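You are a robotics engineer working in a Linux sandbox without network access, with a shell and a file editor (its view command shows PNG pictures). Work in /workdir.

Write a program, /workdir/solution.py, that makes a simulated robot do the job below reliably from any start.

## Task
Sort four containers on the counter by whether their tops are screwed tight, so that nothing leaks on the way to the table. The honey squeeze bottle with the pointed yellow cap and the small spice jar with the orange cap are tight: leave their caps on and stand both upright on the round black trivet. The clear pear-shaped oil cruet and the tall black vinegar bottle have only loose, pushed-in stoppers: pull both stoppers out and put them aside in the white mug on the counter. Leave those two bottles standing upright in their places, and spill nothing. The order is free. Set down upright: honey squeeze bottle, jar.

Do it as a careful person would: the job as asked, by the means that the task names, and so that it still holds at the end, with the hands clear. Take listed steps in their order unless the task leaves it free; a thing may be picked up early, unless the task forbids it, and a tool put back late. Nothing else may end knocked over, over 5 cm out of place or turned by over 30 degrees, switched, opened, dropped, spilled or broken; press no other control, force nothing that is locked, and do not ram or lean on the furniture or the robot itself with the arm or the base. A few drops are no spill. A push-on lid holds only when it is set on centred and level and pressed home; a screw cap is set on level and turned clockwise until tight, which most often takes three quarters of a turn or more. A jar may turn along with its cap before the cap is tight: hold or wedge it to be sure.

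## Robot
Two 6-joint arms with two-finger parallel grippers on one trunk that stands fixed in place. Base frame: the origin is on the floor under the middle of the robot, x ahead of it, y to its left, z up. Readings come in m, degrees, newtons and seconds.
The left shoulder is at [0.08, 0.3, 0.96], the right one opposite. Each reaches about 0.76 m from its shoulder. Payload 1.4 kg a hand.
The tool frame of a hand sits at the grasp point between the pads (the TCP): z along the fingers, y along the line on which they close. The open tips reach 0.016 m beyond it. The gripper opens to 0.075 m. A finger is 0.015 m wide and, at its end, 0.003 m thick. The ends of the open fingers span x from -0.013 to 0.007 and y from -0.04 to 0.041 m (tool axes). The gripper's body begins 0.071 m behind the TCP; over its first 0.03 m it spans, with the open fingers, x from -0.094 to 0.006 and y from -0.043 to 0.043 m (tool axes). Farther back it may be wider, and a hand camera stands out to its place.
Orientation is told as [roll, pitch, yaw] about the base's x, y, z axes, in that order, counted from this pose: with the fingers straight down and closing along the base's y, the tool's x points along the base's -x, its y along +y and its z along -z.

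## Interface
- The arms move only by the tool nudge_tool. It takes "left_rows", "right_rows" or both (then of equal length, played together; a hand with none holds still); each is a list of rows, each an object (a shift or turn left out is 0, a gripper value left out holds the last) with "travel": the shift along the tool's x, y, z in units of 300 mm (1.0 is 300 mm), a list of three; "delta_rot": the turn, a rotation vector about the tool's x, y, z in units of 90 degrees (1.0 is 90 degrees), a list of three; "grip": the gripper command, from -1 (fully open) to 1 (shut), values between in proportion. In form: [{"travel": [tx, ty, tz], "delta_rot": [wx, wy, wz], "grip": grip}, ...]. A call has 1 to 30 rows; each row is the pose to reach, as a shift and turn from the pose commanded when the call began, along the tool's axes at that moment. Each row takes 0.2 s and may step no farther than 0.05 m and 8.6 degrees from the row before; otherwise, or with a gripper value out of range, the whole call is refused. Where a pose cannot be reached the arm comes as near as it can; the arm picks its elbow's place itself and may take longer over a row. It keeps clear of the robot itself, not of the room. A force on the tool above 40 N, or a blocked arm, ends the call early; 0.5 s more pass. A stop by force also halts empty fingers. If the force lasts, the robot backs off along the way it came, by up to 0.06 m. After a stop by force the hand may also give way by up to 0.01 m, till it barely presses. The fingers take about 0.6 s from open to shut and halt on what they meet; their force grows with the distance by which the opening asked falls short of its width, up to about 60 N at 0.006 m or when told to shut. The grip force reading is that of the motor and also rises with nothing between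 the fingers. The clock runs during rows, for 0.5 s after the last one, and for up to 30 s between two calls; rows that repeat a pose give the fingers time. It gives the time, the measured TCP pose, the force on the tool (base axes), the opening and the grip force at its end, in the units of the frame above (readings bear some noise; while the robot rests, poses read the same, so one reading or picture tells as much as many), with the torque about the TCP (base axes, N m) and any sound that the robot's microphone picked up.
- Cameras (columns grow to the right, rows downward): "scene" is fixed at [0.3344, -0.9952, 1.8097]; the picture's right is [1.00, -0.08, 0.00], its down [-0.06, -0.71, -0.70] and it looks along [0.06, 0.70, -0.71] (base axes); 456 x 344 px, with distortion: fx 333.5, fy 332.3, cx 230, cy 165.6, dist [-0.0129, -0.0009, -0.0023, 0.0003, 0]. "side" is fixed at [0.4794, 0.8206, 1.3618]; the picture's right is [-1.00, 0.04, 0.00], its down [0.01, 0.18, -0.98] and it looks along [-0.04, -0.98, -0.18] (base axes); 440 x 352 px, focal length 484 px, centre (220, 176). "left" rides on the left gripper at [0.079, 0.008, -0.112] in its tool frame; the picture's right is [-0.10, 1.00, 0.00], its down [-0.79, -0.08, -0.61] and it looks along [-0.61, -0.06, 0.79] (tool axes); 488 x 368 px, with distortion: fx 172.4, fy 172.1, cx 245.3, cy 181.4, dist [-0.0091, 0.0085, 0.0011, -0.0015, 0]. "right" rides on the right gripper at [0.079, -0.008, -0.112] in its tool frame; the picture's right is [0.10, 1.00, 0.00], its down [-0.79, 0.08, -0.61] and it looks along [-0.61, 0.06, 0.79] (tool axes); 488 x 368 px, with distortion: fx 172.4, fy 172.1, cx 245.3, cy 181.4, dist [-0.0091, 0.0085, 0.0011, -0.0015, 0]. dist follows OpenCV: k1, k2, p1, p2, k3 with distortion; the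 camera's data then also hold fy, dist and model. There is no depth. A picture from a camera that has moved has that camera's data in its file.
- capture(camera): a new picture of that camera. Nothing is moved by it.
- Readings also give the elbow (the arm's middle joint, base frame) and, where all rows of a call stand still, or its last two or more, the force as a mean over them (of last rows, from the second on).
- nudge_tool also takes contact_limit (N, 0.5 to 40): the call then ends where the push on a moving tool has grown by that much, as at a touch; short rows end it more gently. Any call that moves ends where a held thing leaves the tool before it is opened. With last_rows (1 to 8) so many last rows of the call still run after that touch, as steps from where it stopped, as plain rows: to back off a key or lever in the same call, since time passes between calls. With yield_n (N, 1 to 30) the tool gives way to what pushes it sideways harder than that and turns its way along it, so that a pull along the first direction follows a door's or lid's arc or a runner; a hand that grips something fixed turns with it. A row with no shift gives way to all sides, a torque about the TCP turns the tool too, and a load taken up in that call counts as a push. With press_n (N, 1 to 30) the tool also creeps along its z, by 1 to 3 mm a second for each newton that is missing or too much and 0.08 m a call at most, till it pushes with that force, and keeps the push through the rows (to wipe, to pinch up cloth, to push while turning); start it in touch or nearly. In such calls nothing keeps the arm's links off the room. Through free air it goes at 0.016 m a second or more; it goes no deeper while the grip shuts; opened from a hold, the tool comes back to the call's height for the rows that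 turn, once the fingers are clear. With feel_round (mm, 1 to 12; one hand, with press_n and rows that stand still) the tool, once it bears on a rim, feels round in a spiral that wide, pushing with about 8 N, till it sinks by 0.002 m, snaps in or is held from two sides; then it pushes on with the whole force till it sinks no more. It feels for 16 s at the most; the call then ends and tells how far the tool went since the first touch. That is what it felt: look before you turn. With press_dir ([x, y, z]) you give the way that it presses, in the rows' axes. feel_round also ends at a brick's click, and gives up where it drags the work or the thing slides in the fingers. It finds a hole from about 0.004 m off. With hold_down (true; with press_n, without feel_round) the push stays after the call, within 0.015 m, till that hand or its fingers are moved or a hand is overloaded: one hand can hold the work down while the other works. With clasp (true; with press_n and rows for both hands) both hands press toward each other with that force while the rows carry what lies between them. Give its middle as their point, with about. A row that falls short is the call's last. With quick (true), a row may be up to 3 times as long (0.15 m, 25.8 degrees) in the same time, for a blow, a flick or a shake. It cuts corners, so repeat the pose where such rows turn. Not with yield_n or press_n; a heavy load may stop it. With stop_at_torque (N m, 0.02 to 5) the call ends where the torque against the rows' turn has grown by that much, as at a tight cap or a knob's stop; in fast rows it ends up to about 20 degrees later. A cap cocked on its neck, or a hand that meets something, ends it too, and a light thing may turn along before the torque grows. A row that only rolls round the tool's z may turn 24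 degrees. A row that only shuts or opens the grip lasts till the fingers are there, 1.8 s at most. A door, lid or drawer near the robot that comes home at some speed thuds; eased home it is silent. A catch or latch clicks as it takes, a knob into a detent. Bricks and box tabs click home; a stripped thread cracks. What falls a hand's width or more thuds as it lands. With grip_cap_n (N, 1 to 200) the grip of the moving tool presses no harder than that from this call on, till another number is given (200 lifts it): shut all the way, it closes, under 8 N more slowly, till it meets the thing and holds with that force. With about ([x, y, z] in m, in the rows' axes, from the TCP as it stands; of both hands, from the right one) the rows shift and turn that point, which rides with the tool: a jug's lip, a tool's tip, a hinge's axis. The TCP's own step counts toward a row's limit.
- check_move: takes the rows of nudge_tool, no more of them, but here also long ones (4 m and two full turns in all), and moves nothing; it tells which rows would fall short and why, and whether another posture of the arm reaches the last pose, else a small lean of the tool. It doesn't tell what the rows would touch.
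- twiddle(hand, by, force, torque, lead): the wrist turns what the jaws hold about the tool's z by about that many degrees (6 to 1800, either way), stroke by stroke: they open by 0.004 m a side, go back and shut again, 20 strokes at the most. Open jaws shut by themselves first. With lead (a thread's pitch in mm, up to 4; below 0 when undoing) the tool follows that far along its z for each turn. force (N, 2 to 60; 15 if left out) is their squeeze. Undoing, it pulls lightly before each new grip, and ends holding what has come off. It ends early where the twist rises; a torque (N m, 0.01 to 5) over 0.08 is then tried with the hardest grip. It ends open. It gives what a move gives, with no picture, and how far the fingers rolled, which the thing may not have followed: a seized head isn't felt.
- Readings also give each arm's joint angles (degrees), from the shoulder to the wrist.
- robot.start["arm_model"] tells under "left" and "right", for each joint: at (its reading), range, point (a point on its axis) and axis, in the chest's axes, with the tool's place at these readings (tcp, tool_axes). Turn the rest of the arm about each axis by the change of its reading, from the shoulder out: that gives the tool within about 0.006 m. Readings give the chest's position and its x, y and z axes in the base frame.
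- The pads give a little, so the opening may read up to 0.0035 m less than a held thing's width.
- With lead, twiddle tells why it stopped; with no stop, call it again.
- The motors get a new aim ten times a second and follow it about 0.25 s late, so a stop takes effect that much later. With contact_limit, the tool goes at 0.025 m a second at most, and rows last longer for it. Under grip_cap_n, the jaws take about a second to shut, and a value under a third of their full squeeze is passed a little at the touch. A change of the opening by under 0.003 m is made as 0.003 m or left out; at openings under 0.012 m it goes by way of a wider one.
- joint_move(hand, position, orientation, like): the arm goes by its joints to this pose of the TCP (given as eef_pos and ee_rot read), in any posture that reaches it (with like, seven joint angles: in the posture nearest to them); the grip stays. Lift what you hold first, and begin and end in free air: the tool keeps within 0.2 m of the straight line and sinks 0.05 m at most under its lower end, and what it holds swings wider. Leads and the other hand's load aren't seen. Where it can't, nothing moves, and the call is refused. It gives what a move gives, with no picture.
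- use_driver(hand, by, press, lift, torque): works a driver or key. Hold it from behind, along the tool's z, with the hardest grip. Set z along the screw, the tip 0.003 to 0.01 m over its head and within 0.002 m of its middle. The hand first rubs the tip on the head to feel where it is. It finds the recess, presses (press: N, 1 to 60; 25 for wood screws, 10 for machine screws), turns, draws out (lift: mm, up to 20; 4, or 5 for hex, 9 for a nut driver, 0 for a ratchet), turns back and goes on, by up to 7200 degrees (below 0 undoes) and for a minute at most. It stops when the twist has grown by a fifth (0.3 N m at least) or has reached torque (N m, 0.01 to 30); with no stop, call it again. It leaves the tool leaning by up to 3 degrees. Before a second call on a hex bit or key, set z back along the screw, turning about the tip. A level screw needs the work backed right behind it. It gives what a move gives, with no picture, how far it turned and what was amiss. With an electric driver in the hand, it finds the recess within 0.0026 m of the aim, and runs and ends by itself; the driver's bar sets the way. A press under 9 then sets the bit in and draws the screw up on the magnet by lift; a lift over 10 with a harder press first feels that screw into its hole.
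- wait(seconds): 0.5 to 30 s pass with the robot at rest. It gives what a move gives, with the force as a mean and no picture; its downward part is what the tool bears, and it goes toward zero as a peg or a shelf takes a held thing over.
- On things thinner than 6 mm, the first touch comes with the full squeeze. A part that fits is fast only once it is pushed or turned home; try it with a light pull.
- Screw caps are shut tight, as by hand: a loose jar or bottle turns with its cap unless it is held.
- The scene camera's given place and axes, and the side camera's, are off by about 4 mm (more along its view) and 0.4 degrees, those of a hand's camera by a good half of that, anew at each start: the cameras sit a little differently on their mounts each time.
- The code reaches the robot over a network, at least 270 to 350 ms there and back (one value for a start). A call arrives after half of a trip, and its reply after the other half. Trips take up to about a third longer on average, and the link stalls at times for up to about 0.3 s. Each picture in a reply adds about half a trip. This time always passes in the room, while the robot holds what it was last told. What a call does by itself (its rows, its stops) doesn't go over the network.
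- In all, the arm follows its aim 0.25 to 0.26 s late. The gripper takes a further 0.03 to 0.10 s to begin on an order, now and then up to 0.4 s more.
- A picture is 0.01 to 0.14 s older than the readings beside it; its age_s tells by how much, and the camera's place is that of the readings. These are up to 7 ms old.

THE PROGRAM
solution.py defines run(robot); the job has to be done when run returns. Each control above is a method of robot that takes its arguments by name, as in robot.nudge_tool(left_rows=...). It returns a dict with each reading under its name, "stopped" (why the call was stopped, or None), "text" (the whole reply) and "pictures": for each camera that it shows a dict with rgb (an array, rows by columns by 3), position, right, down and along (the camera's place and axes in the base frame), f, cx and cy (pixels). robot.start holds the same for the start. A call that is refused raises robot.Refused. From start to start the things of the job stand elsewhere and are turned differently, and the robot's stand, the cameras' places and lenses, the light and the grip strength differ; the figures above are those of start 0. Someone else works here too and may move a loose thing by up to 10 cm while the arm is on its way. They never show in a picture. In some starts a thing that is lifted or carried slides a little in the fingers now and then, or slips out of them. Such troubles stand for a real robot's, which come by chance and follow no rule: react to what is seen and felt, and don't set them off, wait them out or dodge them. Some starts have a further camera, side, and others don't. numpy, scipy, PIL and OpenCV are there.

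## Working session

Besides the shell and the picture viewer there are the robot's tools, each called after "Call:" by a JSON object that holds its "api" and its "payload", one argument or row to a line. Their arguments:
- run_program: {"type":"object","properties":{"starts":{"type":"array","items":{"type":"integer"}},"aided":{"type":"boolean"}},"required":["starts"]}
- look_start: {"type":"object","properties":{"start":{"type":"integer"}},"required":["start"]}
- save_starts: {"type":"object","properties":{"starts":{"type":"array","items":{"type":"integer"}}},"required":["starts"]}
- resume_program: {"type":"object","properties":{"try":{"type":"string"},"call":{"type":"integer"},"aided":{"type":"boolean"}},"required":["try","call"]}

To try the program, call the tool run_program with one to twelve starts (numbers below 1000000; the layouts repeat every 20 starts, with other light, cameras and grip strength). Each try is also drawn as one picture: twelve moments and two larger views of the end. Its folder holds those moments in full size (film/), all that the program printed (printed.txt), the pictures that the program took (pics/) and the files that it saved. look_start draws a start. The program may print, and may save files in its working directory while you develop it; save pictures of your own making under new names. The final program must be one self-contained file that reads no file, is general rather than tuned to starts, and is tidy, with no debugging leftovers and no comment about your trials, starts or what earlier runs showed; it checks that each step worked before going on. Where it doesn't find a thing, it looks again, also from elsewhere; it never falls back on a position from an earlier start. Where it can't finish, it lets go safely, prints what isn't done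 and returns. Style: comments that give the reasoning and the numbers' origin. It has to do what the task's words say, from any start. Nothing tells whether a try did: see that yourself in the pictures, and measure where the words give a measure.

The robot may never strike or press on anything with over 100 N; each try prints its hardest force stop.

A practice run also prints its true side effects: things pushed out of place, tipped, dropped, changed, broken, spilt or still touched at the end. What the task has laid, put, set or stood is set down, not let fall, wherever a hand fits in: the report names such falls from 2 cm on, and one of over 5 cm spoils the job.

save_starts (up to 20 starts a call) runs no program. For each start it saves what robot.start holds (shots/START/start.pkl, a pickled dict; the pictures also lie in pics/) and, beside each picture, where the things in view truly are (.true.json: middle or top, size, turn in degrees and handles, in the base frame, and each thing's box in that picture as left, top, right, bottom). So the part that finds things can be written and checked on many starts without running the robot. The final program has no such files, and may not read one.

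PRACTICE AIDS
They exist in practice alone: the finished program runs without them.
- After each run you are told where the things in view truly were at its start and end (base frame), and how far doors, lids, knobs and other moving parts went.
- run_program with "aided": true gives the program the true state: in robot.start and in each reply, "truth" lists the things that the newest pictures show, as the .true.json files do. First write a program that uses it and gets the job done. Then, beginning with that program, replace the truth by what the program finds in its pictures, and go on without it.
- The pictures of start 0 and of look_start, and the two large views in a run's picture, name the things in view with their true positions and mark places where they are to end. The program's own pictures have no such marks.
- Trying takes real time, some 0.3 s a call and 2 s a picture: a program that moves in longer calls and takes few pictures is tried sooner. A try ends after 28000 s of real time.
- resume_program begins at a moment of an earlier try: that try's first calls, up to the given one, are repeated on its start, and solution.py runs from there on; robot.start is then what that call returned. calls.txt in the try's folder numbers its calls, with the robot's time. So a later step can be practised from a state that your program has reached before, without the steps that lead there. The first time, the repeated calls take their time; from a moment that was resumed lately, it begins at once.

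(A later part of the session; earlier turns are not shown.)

```bash
cd /workdir; cat src/f_plan.py
```

```text
# -------------------------------------------------------------------------- planning

AROUND_STOPPER, BESIDE_COLLAR = 0.06, 0.036  # openings: to come at a stopper; to let it go
# A loaded hand hangs up to 12 mm lower than it is told. It lifts just enough for that, so
# that a thing that slips out stays upright. The trivet's rim is passed higher, in case the
# thing has slid by a centimetre, but still less than 5 cm above the worktop.
LIFT, LIFT_ON_TRIVET = 0.016, 0.030
AMPLE = 0.025  # more clearance than this gains nothing: the places are good to about 5 mm
TIGHT = 0.005
# A graze from the side only nudges a thing, but a hand that catches its top drags it over.
# So ways pass higher over things, by as much as a moving hand may sag.
HEADROOM = 0.015
POSE_SCALE = np.array([1, 1, 1, 0.004, 0.004])  # a degree counts as much as 4 mm
# Ways to come at a thing: from how far back and how far up. From 0.08 m back the open
# fingertips are still 3 cm short of it, and the camera sees it between them.
APPROACHES = ((0.08, 0.0), (0.08, 0.04), (0.05, 0.07))
HARDEST_PULL = 32  # push fits hold up to about 25 N; the arm's friction takes some more


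@dataclass
class Grasp:
    arm: Arm
    thing: Thing
    foot: np.ndarray  # of the thing
    hold: tuple
    pose: np.ndarray
    before: np.ndarray  # the pose from which the hand comes in a straight line
    merit: float  # the clearance, less something for an awkward posture

    def at(self, foot):
        """The same grasp of a thing that stands a little elsewhere."""
        return replace(self, foot=foot, pose=shifted(self.pose, foot - self.foot),
                       before=shifted(self.before, foot - self.foot))

    def load(self, low=0.0):
        """The balls of the thing, from a height upward, in the axes of the tool."""
        balls = self.thing.balls(low)
        return np.c_[(balls[:, :3] + self.foot - self.pose[:3]) @ tool_axes(self.pose), balls[:, 3]]


def worth(plan):
    return min(grasp.merit for grasp in plan) if plan else -1.0


def shifted(pose, shift):
    return pose + shift @ np.eye(3, 5)


def between(first, last, count):
    share = np.linspace(0, 1, count)[:, None]
    return first[..., None, :] * (1 - share) + last[..., None, :] * share


def box_distance(*gaps):
    """Distance to a block that is open to all other sides, from the gaps to its faces."""
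    gaps = np.array(gaps)
    return np.sqrt((np.maximum(gaps, 0) ** 2).sum(0)) + np.minimum(gaps.max(0), 0)


def arm_distance(balls, others):
    """From each ball to the nearest of the others."""
    gaps, nearest = cKDTree(others[:, :3]).query(balls[..., :3], 3, distance_upper_bound=0.14)
    return (gaps - np.r_[others[:, 3], 0][nearest]).min(-1) - balls[..., 3]


class Planner:
    """Chooses grasps and ways that keep clear of everything known."""

    def __init__(self, room):
        self.room = room
        self.random = np.random.default_rng(0)

    def other(self, arm):
        return next(a for a in self.room.arms.values() if a is not arm)

    def free_arms(self):
        return [arm for arm in self.room.arms.values() if arm.holds is None]

    def clearance(self, arm, joints, opening, load=None, without=(), target=None, alone=False,
                  raised=0.0):
        """The least gap between an arm and its surroundings, for each posture.

        The target is a thing that the fingers are meant to come close to. Things in
        `without` are taken as gone, and so is the other arm if alone is set. Raised is
        a height by which all tall things are taken to stand higher.
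        """
        room = self.room
        reachable = ~np.isnan(joints).any(-1)
        least = np.full(reachable.shape, -1.0)
        if not reachable.any():
            return least
        balls = np.concatenate(arm.balls(joints[reachable], opening, load), -2)
        x, _, z, radius = np.moveaxis(balls, -1, 0)
        # Heights are known better than places, so flat tops may be passed more closely.
        gap = 2 * box_distance(room.edge - x, z - COUNTER) - radius
        # From the worktop's edge, the dishes begin at 0.28 m, the appliances behind them at
        # 0.34 m, and the microwave's shelf, 0.38 m above the worktop, at 0.24 m.
        back = max([room.edge + 0.28] + [t.foot[0] + t.radius + 0.02 for t in room.standing()])
        gap = np.minimum(gap, box_distance(back - x, z - COUNTER - 0.06))
        gap = np.minimum(gap, back + 0.06 - x)
        gap = np.minimum(gap, box_distance(room.edge + 0.24 - x, COUNTER + 0.38 - z))
        for thing in room.standing(but=without):
            flat = thing.height < 0.03
            distance = np.min([thing.distance(balls[..., :3] - foot - (0 if flat else raised) * UP)
                               for foot in (thing.foot, *thing.former)], 0)
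            if flat:
                distance = 2 * distance - radius
            gap = np.minimum(gap, distance + 0.012 * (thing is target))
        gap -= radius
        if not alone:
            other = self.other(arm)
            others = np.vstack(other.balls(other.joints, other.opening, other.load))
            gap = np.minimum(gap, arm_distance(balls, others) - 0.012)  # the robot's own margin
        least[reachable] = gap.min(-1)
        return least

    @staticmethod
    def awkwardness(joints):
        """A price, in metres of clearance, for a nearly straight elbow and a twisted wrist."""
        return MM * (0.4 * np.maximum(45 - joints[..., 2], 0) + 0.03 * abs(joints[..., 4])
                     + 0.3 * np.maximum(joints[..., 3] - 75, 0))

    def grasps(self, arm, thing, foot, holds, opening=None, approaches=APPROACHES):
        """The ways in which an arm can take a thing that stands at foot, the best first.

        Holds are rows of (height, depth, pitch, price). Without approaches the hand
        is taken to hold the thing already.
        """
        opening = opening or thing.loose_opening
        bearing = np.degrees(np.arctan2(foot[1] - 0.3 * arm.side, foot[0] - 0.06))
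        which, yaw = grid(np.arange(len(holds)), bearing + span(-60, 60, 7.5)).T
        holds = np.array(holds)[which.astype(int)]
        height, depth, pitch, price = holds.T
        ahead = turn(2, yaw)[..., 0]
        poses = np.c_[foot + depth[:, None] * ahead + height[:, None] * UP, yaw, pitch]
        scene = {"target": thing} if approaches else {"without": [thing]}
        with self.room.supposing(thing, foot):
            joints = arm.solve(poses)
            gap = self.clearance(arm, joints, opening, alone=True, **scene)
            price = price + self.awkwardness(joints)
            order = np.argsort(price - np.minimum(gap, AMPLE))
            order = order[gap[order] > TIGHT][:120]
            back, up = np.array(approaches or [(0, 0)]).T[..., None, None]
            before = shifted(poses[order], up * UP - back * ahead[order])
            way = arm.solve(between(poses[order], before, 5)[..., 1:, :])
            gaps = self.clearance(arm, way, opening, alone=True, **scene).min(-1)
        merits = np.minimum(np.minimum(gaps, gap[order]), AMPLE) - price[order] - 0.03 * up[..., 0]
        merits[gaps < TIGHT] = -1
        found = [Grasp(arm, thing, foot, tuple(holds[i]), poses[i], before[k, n], merits[k, n])
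                 for n, (i, k) in enumerate(zip(order, merits.argmax(0))) if merits[k, n] > -1]
        return sorted(found, key=lambda grasp: -grasp.merit)

    def picks(self, arm, thing, count):
        """The best grasp for each of the best few holds of a thing."""
        picks = {}
        for pick in self.grasps(arm, thing, thing.foot, thing.holds):
            picks.setdefault(pick.hold, pick)
        return dict(list(picks.items())[:count])

    def free_spots(self, thing, near):
        """Places on the bare front of the worktop, the nearest first."""
        room = self.room
        spots = grid(room.edge + span(0.055, 0.23, 0.025), span(-0.35, 0.35, 0.025), [COUNTER])
        # Only between the things is the worktop known to be bare: the stove lies beside it.
        sides = [t.foot[1] for t in room.standing()]
        spots = spots[(spots[:, 1] > min(sides)) & (spots[:, 1] < max(sides))]
        for other in room.standing(but=[thing]):
            for foot in [other.foot] + ([] if other.place is None else [other.place]):
                spots = spots[other.distance(spots - foot + min(0.06, other.height) * UP)
                              > thing.radius + 0.025]
        return spots[np.argsort(norm(spots - near))]

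    def carries(self, thing, spots):
        """Pairs of a grasp and a way to set the thing down with it, the best first.

        Spots are pairs of a foot and a price. A hand keeps its pitch from one to the
        other, so the thing stays upright; it may turn, as the things are round.
        """
        pairs = []
        for arm in self.free_arms():
            picks = self.picks(arm, thing, 8)
            for foot, price in spots if picks else ():
                puts = self.grasps(arm, thing, foot, list(picks))
                for put in {put.hold: put for put in reversed(puts)}.values():
                    merits = picks[put.hold].merit, put.merit
                    pairs.append((min(merits) + 0.3 * max(merits) - price, picks[put.hold], put))
        return [pair[1:] for pair in sorted(pairs, key=lambda pair: -pair[0])]

    def carry_route(self, pick, put):
        """The way of a lifted thing, just clear of the worktop and of where it is put."""
        height = max(pick.foot[2], put.foot[2])
        height += LIFT_ON_TRIVET if height > COUNTER + 0.01 else LIFT
        start, goal = (shifted(g.pose, (height - g.foot[2]) * UP) for g in (pick, put))
        start = pick.arm.within_reach(start, 0.02)  # the higher it lifts, the shorter its reach
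        return self.route(pick.arm, start, goal, pick.thing.width(pick.hold[0]), pick.load(),
                          upright=True, without=[pick.thing])

    def first_with_route(self, plans):
        """The first of some plans whose carry has a way; a low way is worth looking on for."""
        fallback = None
        for plan in plans[:2] + plans[2::4][:5]:
            if plan[0] is plan[1]:
                return plan
            way = self.carry_route(*plan[:2])
            if way is not None and np.ptp(way[:, 2]) < 0.012:
                return plan
            fallback = fallback or (plan if way is not None else None)
        return fallback

    def detour(self, thing, near, helps):
        """A pick and a put that bring a thing to a free spot where that helps; or None."""
        spots = self.free_spots(thing, near)
        for spot in np.vstack([spots[:24:3], spots[24::8][:6]]):
            plan = self.first_with_route(self.carries(thing, [(spot, 0)]))
            with self.room.supposing(thing, spot):
                if plan and helps():
                    return plan
        return None

    def clearing(self, thing, helps):
        """A pick and a put that take a bottle out of a thing's way, if that helps; or None."""
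        for bottle in sorted(self.room.bottles, key=lambda b: norm(b.foot - thing.foot)):
            with self.room.supposing(bottle, None):
                in_the_way = bottle is not thing and helps()
            plan = in_the_way and self.detour(bottle, bottle.foot, helps)
            if plan:
                return plan
        return None

    def delivery(self, thing):
        """A pick and a put that bring a thing to the trivet; or None."""
        return self.first_with_route(self.carries(thing, self.trivet_spots(thing)))

    def advance(self, thing):
        """A delivery, or a move to a spot from where there is a better one; or None."""
        plan = self.delivery(thing)
        if worth(plan) > 0:
            return plan
        relay = self.detour(thing, 0.7 * thing.foot + 0.3 * self.room.trivet.foot,
                            lambda: worth(self.delivery(thing)) > 0.008)
        return relay if worth(relay) > worth(plan) + 0.005 else plan

    def homecoming(self, bottle):
        """A pick and a put that bring a bottle back to its place, turned as it was; or None."""
        pairs = []
        for arm in self.free_arms():
            puts = self.grasps(arm, bottle, bottle.place, bottle.holds)
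            for pick in self.grasps(arm, bottle, bottle.foot, bottle.holds):
                for put in puts:
                    off = abs(bottle.turned + put.pose[3] - pick.pose[3])
                    if put.hold == pick.hold and off < 22:
                        pairs.append((min(pick.merit, put.merit) - 0.0005 * off, pick, put))
        pairs.sort(key=lambda pair: -pair[0])
        return self.first_with_route([pair[1:] for pair in pairs])

    def refuge(self, grasp, spots):
        """A put at the first of the spots to which a hand can bring what it holds; or None."""
        for foot in spots:
            for put in self.grasps(grasp.arm, grasp.thing, foot, [grasp.hold])[:2]:
                if self.carry_route(grasp, put) is not None:
                    return put
        return None

    def trivet_spots(self, thing):
        """35 mm from the middle, two things stand well apart and well inside the rim.

        The first goes to the far side, where it isn't in the way of the second.
        """
        trivet = self.room.trivet
        outward = trivet.foot - [0.06, -0.3, 0]
        spots = []
        for angle in span(-150, 180, 30):
            offset = turn(2, angle) @ np.r_[outward[:2], 0] * 0.035 / norm(outward[:2])
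            foot = trivet.foot + offset + trivet.height * UP
            gap = min(norm(other.foot[:2] - foot[:2]) - other.radius - thing.radius
                      for other in self.room.standing(but=[thing, trivet]))
            if gap > 0.012:
                spots.append((foot, 0.004 * abs(angle) / 180 + max(0.03 - gap, 0)))
        return spots

    def pulls(self, holder, bottle, spot):
        """Grasps of the other hand at a bottle's stopper, with room to spring up."""
        puller, collar = self.other(holder), bottle.stopper.body[0].profile
        # The pads' middles lie 3 mm above the TCP. At this height an arm reaches farthest
        # with its fingers pointing a little up, but then its camera sees less of the bottle.
        holds = grid([collar[:, 1].mean() - 0.003], [0.005], span(-16, 16, 8), [0])
        holds[:, 3] = 0.0003 * np.maximum(-holds[:, 2], 0)
        grasps = self.grasps(puller, bottle, spot, holds, AROUND_STOPPER, APPROACHES[:2])
        if not grasps:
            return []
        # When the stopper gives, the soft arm jumps to where it was told to be.
        joints = puller.solve(np.array([grasp.pose for grasp in grasps]))
        jump = between(joints, puller.braced(joints, HARDEST_PULL), 8)
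        load = grasps[0].load(collar[0, 1])
        gaps = self.clearance(puller, jump, 0.027, load, [bottle], alone=True).min(1)
        fit = (gaps > 0.010) & (jump[:, -1, 2] > 18) & (jump[:, -1, 3] > JOINT_LOW[3])
        return [grasp for grasp, good in zip(grasps, fit) if good]

    def team(self, holds, pulls):
        """Of these grasps of the two hands, the pair that goes together best."""
        best = None
        if holds and pulls:
            puller = pulls[0].arm
            ways = puller.solve(np.array([between(p.pose, p.before, 3) for p in pulls]))
            balls = np.concatenate(puller.balls(ways, AROUND_STOPPER), -2)
            for hold in holds:
                others = np.vstack(hold.arm.balls(hold.arm.solve(hold.pose), 0.05))
                for pull, gap in zip(pulls, arm_distance(balls, others).min((1, 2))):
                    # Hands at less than a right angle hide the stopper from the camera.
                    apart = abs(pull.pose[3] - hold.pose[3])
                    merit = min(gap, pull.merit, hold.merit) - 0.0001 * max(90 - apart, 0)
                    if gap > 0.010 and (best is None or merit > best[0]):
                        best = merit, hold, pull
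        return best

    def uncorking(self, bottle):
        """A plan of (pick, hold, pull) for a bottle's stopper; or None.

        Where only one arm reaches a bottle, it brings the bottle to a spot that both
        reach: pick is its grasp at the bottle's place, hold the same grasp at the spot.
        """
        plans = []
        holders = [arm for arm in self.free_arms()
                   if self.other(arm).holds is None and len(self.releases(self.other(arm)))]
        for holder in holders:
            grasps = self.grasps(holder, bottle, bottle.foot, bottle.holds)
            here = self.team(grasps[:40], self.pulls(holder, bottle, bottle.foot))
            if here:
                plans.append((here[0], here[1], here[1], here[2]))
        for holder in holders:
            picks = self.picks(holder, bottle, 4)
            for spot in self.free_spots(bottle, bottle.foot) if picks else ():
                price = 0.008 + 0.04 * norm(spot - bottle.foot)
                better = [plan for plan in plans if plan[0] > AMPLE - 0.005 - price]
                if len(better) > 8 or any(plan[1] is plan[2] for plan in better):
                    break
                pulls = self.pulls(holder, bottle, spot)
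                holds = pulls and self.grasps(holder, bottle, spot, list(picks), 0.05, ())
                there = self.team(holds[:20], pulls)
                if there:
                    pick = picks[there[1].hold]
                    plans.append((min(there[0], pick.merit) - price, pick, there[1], there[2]))
        plans.sort(key=lambda plan: -plan[0])
        return self.first_with_route([plan[1:] for plan in plans])

    def releases(self, arm, alone=True):
        """Poses that hold a stopper in the mug's mouth, which is too narrow for the hand."""
        mug = self.room.mug
        bearing = np.degrees(np.arctan2(mug.foot[1] - 0.3 * arm.side, mug.foot[0] - 0.06))
        height, pitch, yaw = grid(span(0.005, 0.045, 0.005), span(5, 45, 10),
                                  bearing + span(-60, 60, 15)).T
        poses = np.c_[mug.foot + (mug.height + height[:, None]) * UP, yaw, pitch]
        if arm.load is not None:  # the collar gives way to a spout that leans
            poses[:, :2] -= 0.35 * (tool_axes(poses) @ arm.load[:, :3].mean(0))[:, :2]
        joints = arm.solve(between(poses, shifted(poses, 0.04 * UP), 3))
        gap = self.clearance(arm, joints, BESIDE_COLLAR, arm.load, target=mug, alone=alone).min(1)
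        merit = np.minimum(gap, AMPLE) - 1.1 * height - self.awkwardness(joints[:, 0])
        order = np.argsort(-merit)
        return poses[order[gap[order] > 0.015]]

    def layings(self, arm):
        """Steep poses that hold a stopper a centimetre over a bare spot of the worktop."""
        spots = self.free_spots(arm.holds, arm.pose()[:3])
        bearing = np.degrees(np.arctan2(spots[:, 1] - 0.3 * arm.side, spots[:, 0] - 0.06))
        poses = np.c_[spots + 0.025 * UP, bearing, np.full(len(spots), 60)]
        return poses[self.clearance(arm, arm.solve(poses), BESIDE_COLLAR, arm.load) > 0.010]

    def route(self, arm, start, goal, opening, load=None, upright=False, **scene):
        """Poses from start to goal with straight, free ways between them; or None.

        The cheapest way is sought through a cloud of poses, and then straightened. With
        upright the pitch is kept and height is dear, so what slips hasn't far to fall.
        """
        def gaps(poses):
            joints = arm.solve(poses)
            return np.array([self.clearance(arm, joints, opening, load, raised=raised, **scene)
                             for raised in (0, HEADROOM)])

        ends = np.array([start, goal])
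        end_gaps = gaps(ends) - 0.002

        def toll(poses):  # the price of a metre of way
            gap = gaps(poses)
            price = 1 + (np.maximum(AMPLE - gap.min(0), 0) / 0.007) ** 2
            if load is not None:
                price += np.maximum(self.room.edge + 0.03 - poses[:, 0], 0) / 0.01
                price += upright * np.maximum(poses[:, 2] - ends[:, 2].max(), 0) / 0.01
            # Near an end that is tight itself, it is enough that the gap widens.
            away = norm((poses[:, None] - ends) * POSE_SCALE)
            needed = np.minimum(0.008, (end_gaps[:, None] + 0.1 * away).min(-1))
            return np.where((gap > needed).all(0), price, np.inf)

        def fare(a, b):
            length = norm((a - b) * POSE_SCALE)
            return 0.03 + length * toll(between(a, b, int(length / 0.012) + 3)).mean()

        if end_gaps.min() < -0.5:
            return None
        if fare(start, goal) < 0.04 + 1.3 * norm((start - goal) * POSE_SCALE):
            return ends
        low = ends.min(0) - [0.17, 0.10, 0.2 if upright else 0, 30, 0]
        high = ends.max(0) + [0.07, 0.10, 0.14, 30, 0 if upright else 10]
        cloud = self.random.uniform(low, high, (4000, 5))
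        near_ends = np.repeat(ends, 300, 0) + (cloud[:600] - cloud[600:1200]) * 0.25
        steps = grid([0, 0.03, 0.06, 0.10], [0, 0.03, 0.06, 0.10])[1:]
        backed_off = [shifted(end, up * UP - back * turn(2, end[3])[:, 0])
                      for end in ends for back, up in steps]
        nodes = np.vstack([ends, backed_off, near_ends, cloud])
        nodes[2:, 2] = np.maximum(nodes[2:, 2], ends[:, 2].min())
        tolls = toll(nodes)
        nodes, tolls = nodes[tolls < np.inf], tolls[tolls < np.inf]
        scaled = nodes * POSE_SCALE
        lengths, near = cKDTree(scaled).query(scaled, min(21, len(nodes)))
        a, b = np.repeat(np.arange(len(nodes)), near.shape[1]), near.ravel()
        graph = csr_matrix((lengths.ravel() * (tolls[a] + tolls[b]) / 2 + 0.003, (a, b)))
        graph = graph.maximum(graph.T)
        fares = {}
        for _ in range(150):
            total, came_from = dijkstra(graph, indices=0, return_predecessors=True)
            if np.isinf(total[1]):
                break
            way = [1]
            while way[0]:
                way.insert(0, came_from[way[0]])
            for a, b in zip(way, way[1:]):
                if (a, b) not in fares:
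                    fares[a, b] = fare(nodes[a], nodes[b])
                    if np.isinf(fares[a, b]):
                        graph[a, b] = graph[b, a] = np.inf
            if all(fares[leg] < np.inf for leg in zip(way, way[1:])):
                best = [(0, [start])]
                for node in nodes[way[1:]]:
                    best.append(min(((cost + fare(poses[-1], node), poses + [node])
                                     for cost, poses in best), key=lambda way: way[0]))
                return np.array(best[-1][1])
        return None
```

```bash
cd /workdir; cat src/i_job.py; ls runs/028_start217 runs/028_start217/film; cat runs/028_start217/printed.txt
```

```text
# --------------------------------------------------------------------------- the job

# From here a hand's camera sees the whole worktop, and the hand is short of its edge.
FOLDED = np.array([0.0, -35, 85, 80, 0, 0])
# Poses of the left hand that are short of the worktop's edge and well within its joints'
# ranges: where it rests, and where it looks from. Those of the right hand are mirrored.
HOME = (0.29, 0.30, 1.16, 0, 46)
OUTLOOKS = ((0.31, 0.09, 1.15, 0, 40), (0.31, 0.45, 1.15, 5, 38), (0.31, 0.20, 1.22, -15, 33))
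SPOUT = 0.003  # fingers that still hold a stopper, if only by its spout, are farther apart
ATTEMPTS = 5  # failures of one step before it is given up


class Job:
    def __init__(self, robot):
        self.robot = robot
        self.driver = Driver(robot)
        self.arms = list(self.driver.arms.values())
        self.room = Room(self.driver.arms)
        self.planner = Planner(self.room)
        self.lookout = Lookout(robot, self.room)
        self.stoppers = [bottle.stopper for bottle in self.room.bottles]
        self.strays = []  # stoppers that have left the fingers elsewhere than over the mug
        self.failures = Counter()

    # ---- looking

    def survey(self):
        """Finds the things from two places of each hand, and calibrates the arms."""
        lookout, driver = self.lookout, self.driver
        pictures = self.robot.start["pictures"]
        first = [lookout.view(arm.name, pictures[arm.name]) for arm in self.arms]
        for arm in self.arms:
            driver.grip(arm, 0)
        driver.play({arm: between(arm.joints, FOLDED, 16) for arm in self.arms})
        views = [lookout.view(arm.name) for arm in self.arms]
        self.room.calibrate()
        for arm in self.arms:
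            inward = arm.own(OUTLOOKS[0])
            driver.move(arm, [arm.pose(), inward], BRISK)
            views.append(lookout.view(arm.name))
            driver.move(arm, [inward, arm.own(HOME)], BRISK)
        views += [lookout.view(camera) for camera in lookout.fixed]
        self.room.calibrate()
        lookout.find(views, self.room.things.values())
        for view in first:
            self.room.aim(view)
        lookout.find_edge(first + views)
        lookout.find_handle(views)

    def roam(self, attempt):
        """Views of the whole worktop, at each attempt from other places."""
        views = []
        for arm in self.planner.free_arms():
            for pose in (OUTLOOKS[attempt % len(OUTLOOKS)], HOME):
                self.travel(arm, arm.own(pose))
                views.append(self.lookout.view(arm.name))
        return views + [self.lookout.view(camera) for camera in self.lookout.fixed]

    def seek(self, thing):
        views = self.roam(self.failures[self.seek, thing])
        self.lookout.find(views, [thing])
        self.lookout.find_handle(views)
        if not thing.seen:
            raise Trouble("no camera shows it")

    def look_out(self, arm):
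        """The hand's view of a room in which nothing has moved."""
        views, moved = self.lookout.look(arm)
        if moved:
            raise Trouble(f"the {moved[0].name} stands elsewhere now")
        return views[0]

    # ---- one hand

    def way_to(self, arm, goal):
        return self.planner.route(arm, arm.nearest_pose(), goal, arm.opening, arm.load)

    def travel(self, arm, goal):
        way = self.way_to(arm, goal)
        if way is None:
            raise Trouble(f"the {arm.name} hand has no free way")
        self.driver.move(arm, way, BRISK)

    def reach(self, grasp, opening, parts=None):
        """Brings the open fingers around a thing; returns the grasp as it came out."""
        arm, thing, planned = grasp.arm, grasp.thing, grasp
        self.driver.grip(arm, opening)
        self.travel(arm, grasp.before)
        for near in (False, True):
            foot = self.lookout.locate(self.look_out(arm), thing, thing.foot, parts)
            if foot is None and not near:
                thing.seen = False
                raise Trouble(f"the {arm.name} hand doesn't see the {thing.name} before it")
            grasp = grasp if foot is None else planned.at(foot)
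            if norm(grasp.foot - planned.foot) > 0.016:
                thing.seen = False
                raise Trouble(f"the {thing.name} isn't where it was expected")
            grasp.pose = arm.within_reach(grasp.pose, 0.006)  # the tips stay past the axis
            if not near:
                self.driver.move(arm, [arm.pose(), grasp.before, grasp.pose], GENTLE)
            self.driver.settle(arm, grasp.pose)
        return grasp

    def close(self, thing, grasp, force):
        arm, height = grasp.arm, grasp.hold[0]
        width = thing.width(height)
        self.driver.grip(arm, 0, force)
        if not -0.007 < arm.opening - width < 0.005:  # the pads give by up to 3.5 mm
            found = arm.opening
            self.driver.grip(arm, max(found, width) + 0.02)
            raise Trouble(f"the fingers close to {found / MM:.0f} mm on the {thing.name}, "
                          f"not to {width / MM:.0f} mm")
        arm.holds, arm.grasp = thing, grasp
        # A slide of 12 mm does no harm, and the opening creeps by up to 1 mm on its own.
        arm.narrowest = arm.opening - (width - thing.width(height + 0.012)) - 0.002

    def take(self, pick):
        """Grips a standing thing; returns the grasp as it came out."""
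        pick = self.reach(pick, pick.thing.loose_opening)
        self.close(pick.thing, pick, pick.thing.squeeze)
        pick.arm.load = pick.load()
        return pick

    def track(self, arm):
        """Notes that a held thing is where the hand is now."""
        thing, grasp, pose = arm.holds, arm.grasp, arm.pose()
        foot = pose[:3] + turn(2, pose[3] - grasp.pose[3]) @ (grasp.foot - grasp.pose[:3])
        self.room.put(thing, foot)
        thing.turned += pose[3] - grasp.pose[3]
        arm.grasp = replace(grasp, foot=foot, pose=np.r_[pose[:4], grasp.pose[4]])
        arm.grasp = arm.grasp.at(np.r_[foot[:2], self.room.support(thing, foot[:2])])

    def legs(self, thing, way):
        """The legs of a carry, with a stop before the trivet: what has slipped would drag that."""
        trivet = self.room.trivet
        for first, last in zip(way, way[1:]):
            poses = between(first, last, 40)
            gaps = norm(poses[:, :2] - trivet.foot[:2]) - trivet.radius - thing.radius
            stop = poses[np.argmax(gaps < 0.025)]
            if norm(stop[:2] - first[:2]) > 0.01:
                yield first, stop
                first = stop
            yield first, last

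    def carry(self, arm, put):
        """Lifts the thing in a hand and stands it down elsewhere, still gripped."""
        thing, pick, driver = arm.holds, arm.grasp, self.driver
        higher = (pick.pose[2] - pick.foot[2]) - (put.pose[2] - put.foot[2])  # after a slide
        put = replace(put, pose=shifted(put.pose, higher * UP))
        way = self.planner.carry_route(pick, put)
        if way is None:
            raise Trouble(f"there is no free way for the {thing.name}")
        if thing in self.room.bottles and thing.place is None:
            thing.place, thing.turned = pick.foot, 0.0
        arm.weight = arm.weight or thing.weight
        driver.move(arm, [arm.pose(), way[0]], GENTLE)
        for leg in self.legs(thing, way):
            arm.check_hold()
            driver.weigh(arm, leg[0])
            driver.move(arm, leg, GENTLE)
        arm.check_hold()
        self.track(arm)
        self.look_out(arm)
        driver.move(arm, [way[-1], put.pose], GENTLE)
        self.stand_down(arm)
        if abs(arm.pose()[2] - put.pose[2]) > 0.012:
            raise Trouble(f"the {thing.name} doesn't stand at the height that was expected")

    def stand_down(self, arm):
        """Takes the hand's lift off a held thing, till that keeps the hand up by standing."""
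        pose = np.r_[arm.pose()[:4], arm.grasp.pose[4]]
        arm.weight = -1.0
        for _ in range(4):
            self.driver.move(arm, [pose, pose], GENTLE)
            if arm.pose()[2] > pose[2] - 0.005 or arm.opening < 0.005:
                break
            pose[2] = arm.pose()[2]
        self.driver.relax(arm)
        self.track(arm)
        arm.grasp.pose[2] = arm.pose()[2]
        self.room.put(arm.holds, arm.grasp.foot)

    def let_go(self, arm, before=None):
        """Opens, and leaves by the pose from which a hand would come to the thing."""
        thing = arm.holds
        self.driver.grip(arm, thing.loose_opening)
        arm.holds = arm.load = None
        if before is not None:
            self.driver.move(arm, [arm.pose(), before], GENTLE)
        self.lookout.look(arm)
        self.travel(arm, arm.own(HOME))

    # ---- steps

    def transfer(self, thing, plan):
        if not plan:
            raise Trouble(f"no hand can bring the {thing.name} to where it is to go")
        pick, put = plan
        self.take(pick)
        self.carry(pick.arm, put)
        self.let_go(pick.arm, put.before)

    def deliver(self, thing):
        """Stands a thing on the trivet, or makes the next move toward that."""
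        planner = self.planner
        plan = planner.advance(thing)
        if worth(plan) < 0:  # a grip that is both tight and awkward: make room for a better one
            plan = planner.clearing(
                thing, lambda: worth(planner.advance(thing)) > worth(plan) + 0.012) or plan
        self.transfer(thing, plan)

    def put_back(self, bottle):
        self.transfer(bottle, self.planner.homecoming(bottle))

    def uncork(self, bottle):
        """Puts a bottle's stopper into the mug, or makes the next move toward that."""
        planner = self.planner
        uncorking = partial(planner.uncorking, bottle)
        plan = uncorking()
        if not plan:
            return self.transfer(bottle, planner.detour(bottle, bottle.foot, uncorking)
                                 or planner.clearing(bottle, uncorking))
        pick, hold, pull = plan
        holder, puller, in_place = pick.arm, pull.arm, pick is hold
        pick = self.take(pick)
        if not in_place:
            self.carry(holder, hold)
        self.pull(bottle, holder, pull)
        release = self.way_to_mug(puller)
        if release:  # if the holder is in the way, the stopper waits for the next step
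            self.release(puller, *release)
        if not in_place:
            self.carry(holder, pick)
        self.let_go(holder, pick.before)

    def tug(self, holder, puller):
        """Pulls harder and harder at a gripped stopper; returns whether it has come out."""
        driver, pops = self.driver, self.driver.pops
        holding, pulling, low = holder.joints, puller.joints, puller.pose()[2]
        # The arms are springs, so they are told the poses that give these forces. In small
        # steps, the pulling hand jumps no higher than it must.
        for force in span(6, HARDEST_PULL, 2):
            with suppress(Trouble):  # a stopper that sticks may pass for a blocked arm
                driver.play({holder: [holder.braced(holding, 1 - force)] * 3,
                             puller: [puller.braced(pulling, force)] * 3})
            if not (puller.has_hold() and holder.has_hold()):
                return driver.pops > pops
            if puller.pose()[2] > low + 0.04:  # more than twice the collar's height
                return True
        return False

    def pull(self, bottle, holder, grasp):
        """Pulls the stopper out of a bottle that the other hand holds."""
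        puller, driver, stopper = grasp.arm, self.driver, bottle.stopper
        grasp = self.reach(grasp, AROUND_STOPPER, bottle.parts[1:])
        self.close(stopper, grasp, 60)
        if not self.tug(holder, puller):
            puller.holds = None
            try:
                driver.relax(holder, puller)
                if puller.has_hold():  # it may have lifted the whole bottle
                    driver.move(puller, [puller.pose(), grasp.pose], GENTLE)
            finally:
                driver.grip(puller, AROUND_STOPPER)
            raise Trouble(f"the {stopper.name} doesn't come out")
        puller.load, puller.narrowest = grasp.load(stopper.body[0].profile[0, 1]), SPOUT
        bottle.stopper = None
        holder.load = holder.grasp.load()
        driver.relax(holder, puller)
        puller.check_hold()

    def way_to_mug(self, arm):
        """A way to a pose above the mug, and the pose below that for letting go; or None."""
        for pose in self.planner.releases(arm, alone=False)[:4]:
            way = self.way_to(arm, shifted(pose, 0.04 * UP))
            if way is not None:
                return way, pose
        return None

    def stow(self, stopper):
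        arm = next(arm for arm in self.arms if arm.holds is stopper)
        release = self.way_to_mug(arm)
        if not release:
            raise Trouble(f"the {arm.name} hand has no free way to the mug")
        self.release(arm, *release)

    def release(self, arm, way, pose):
        """Lets the stopper down into the mug's mouth, and opens there."""
        driver, planned = self.driver, self.room.mug.foot
        driver.move(arm, way, BRISK)
        arm.check_hold()
        foot = self.lookout.locate(self.look_out(arm), self.room.mug, self.room.mug.foot)
        if foot is None:
            self.room.mug.seen = False
            raise Trouble(f"the {arm.name} hand doesn't see the mug under it")
        pose = shifted(pose, foot - planned)
        driver.move(arm, [arm.pose(), pose], GENTLE)
        driver.settle(arm, pose)
        arm.check_hold()
        driver.grip(arm, BESIDE_COLLAR)
        driver.move(arm, [pose, way[-1]], GENTLE)
        driver.grip(arm, 0)
        if arm.has_hold():
            raise Trouble(f"the {arm.holds.name} hasn't left the fingers")
        arm.holds = arm.load = None
        self.travel(arm, arm.own(HOME))

    # ---- after a trouble

    def free_hand(self, arm):
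        """Stands down what a hand holds, unless that is a stopper, and takes the hand home."""
        thing, trivet = arm.holds, self.room.trivet
        if thing in self.stoppers:
            if arm.has_hold():
                return
            self.strays.append(thing)
            arm.holds = arm.load = None
        elif thing:
            self.track(arm)
            off_rim = abs(norm(thing.foot[:2] - trivet.foot[:2]) - trivet.radius)
            if arm.has_hold() and off_rim < thing.radius + 0.008:
                spots = self.planner.trivet_spots(thing) if thing in self.room.tight else []
                spots = [spot for spot, _ in sorted(spots, key=lambda spot: spot[1])[:4]]
                spots += list(self.planner.free_spots(thing, thing.foot)[:12])
                put = self.planner.refuge(arm.grasp, spots)
                if put:
                    self.carry(arm, put)
            self.stand_down(arm)
            return self.let_go(arm)
        if norm(arm.pose()[:3] - arm.own(HOME)[:3]) > 0.02:
            self.travel(arm, arm.own(HOME))

    def recover(self):
        """One hand may have to wait for the other, so each gets more than one turn."""
        for arm in sorted(self.arms, key=lambda arm: arm.holds is not None) * 3:
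            try:
                self.free_hand(arm)
            except Trouble as trouble:
                print(f"While freeing the {arm.name} hand: {trouble}.")

    def lay_aside(self, arm):
        """Lays down a stopper that can't be brought to the mug."""
        for pose in self.planner.layings(arm)[:12]:
            way = self.way_to(arm, pose)
            if way is not None:
                self.driver.move(arm, way, GENTLE)
                self.driver.grip(arm, BESIDE_COLLAR)
                self.strays.append(arm.holds)
                arm.holds = arm.load = None
                return self.travel(arm, arm.own(HOME))

    # ---- the whole

    def open_steps(self):
        """What is left to do, in order: rows of a step, its thing, and what is amiss."""
        room = self.room
        steps = [(self.seek, thing, "is not in sight")
                 for thing in room.things.values() if not thing.seen]
        if len(room.standing()) < len(room.things):  # an arm might run into what wasn't found
            return steps
        steps += [(self.stow, arm.holds, "is not in the mug")
                  for arm in self.arms if arm.holds in self.stoppers]
        steps += [(self.uncork, bottle, "still has its stopper")
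                  for bottle in room.bottles if bottle.stopper]
        steps += [(self.deliver, thing, "is not on the trivet") for thing in room.tight
                  if norm((thing.foot - room.trivet.foot)[:2]) > room.trivet.radius - thing.radius]
        steps += [(self.put_back, bottle, "is not in its place")
                  for bottle in room.bottles if bottle.away]
        return steps

    def work(self):
        """Does step after step, each planned from a new look, till none is left to try."""
        for _ in range(30):
            self.lookout.take_stock()
            # A step that has failed waits till the others, which may clear its way, are tried.
            steps = sorted(self.open_steps(), key=lambda step: self.failures[step[:2]])
            if not steps or self.failures[steps[0][:2]] >= ATTEMPTS:
                break
            step, thing, _ = steps[0]
            try:
                step(thing)
            except Trouble as trouble:
                print(f"Trouble with the {thing.name}: {trouble}.")
                self.failures[step, thing] += 1
                self.recover()

    def run(self):
        try:
            self.survey()
            self.work()
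            for arm in self.arms:
                if arm.holds in self.stoppers:
                    self.lay_aside(arm)
        except Trouble as trouble:
            print(f"Stopped: {trouble}.")
        amiss = [f"the {thing.name} {what}" for _, thing, what in self.open_steps()]
        amiss += [f"the {stopper.name} has not been put into the mug" for stopper in self.strays]
        print("Not done: " + "; ".join(amiss) + "." if amiss else "Done.")


def run(robot):
    Job(robot).run()
runs/028_start217:
calls.txt
film
film.png
pics
printed.txt
solution.py

runs/028_start217/film:
00_0s.png
01_37s.png
02_71s.png
03_96s.png
04_141s.png
05_188s.png
06_274s.png
07_354s.png
08_406s.png
09_439s.png
10_504s.png
11_537s.png
Trouble with the spice jar: no hand can bring the spice jar to where it is to go.
Trouble with the spice jar: no hand can bring the spice jar to where it is to go.
Trouble with the spice jar: no hand can bring the spice jar to where it is to go.
Trouble with the spice jar: no hand can bring the spice jar to where it is to go.
Trouble with the spice jar: no hand can bring the spice jar to where it is to go.
Not done: the spice jar is not on the trivet.
```

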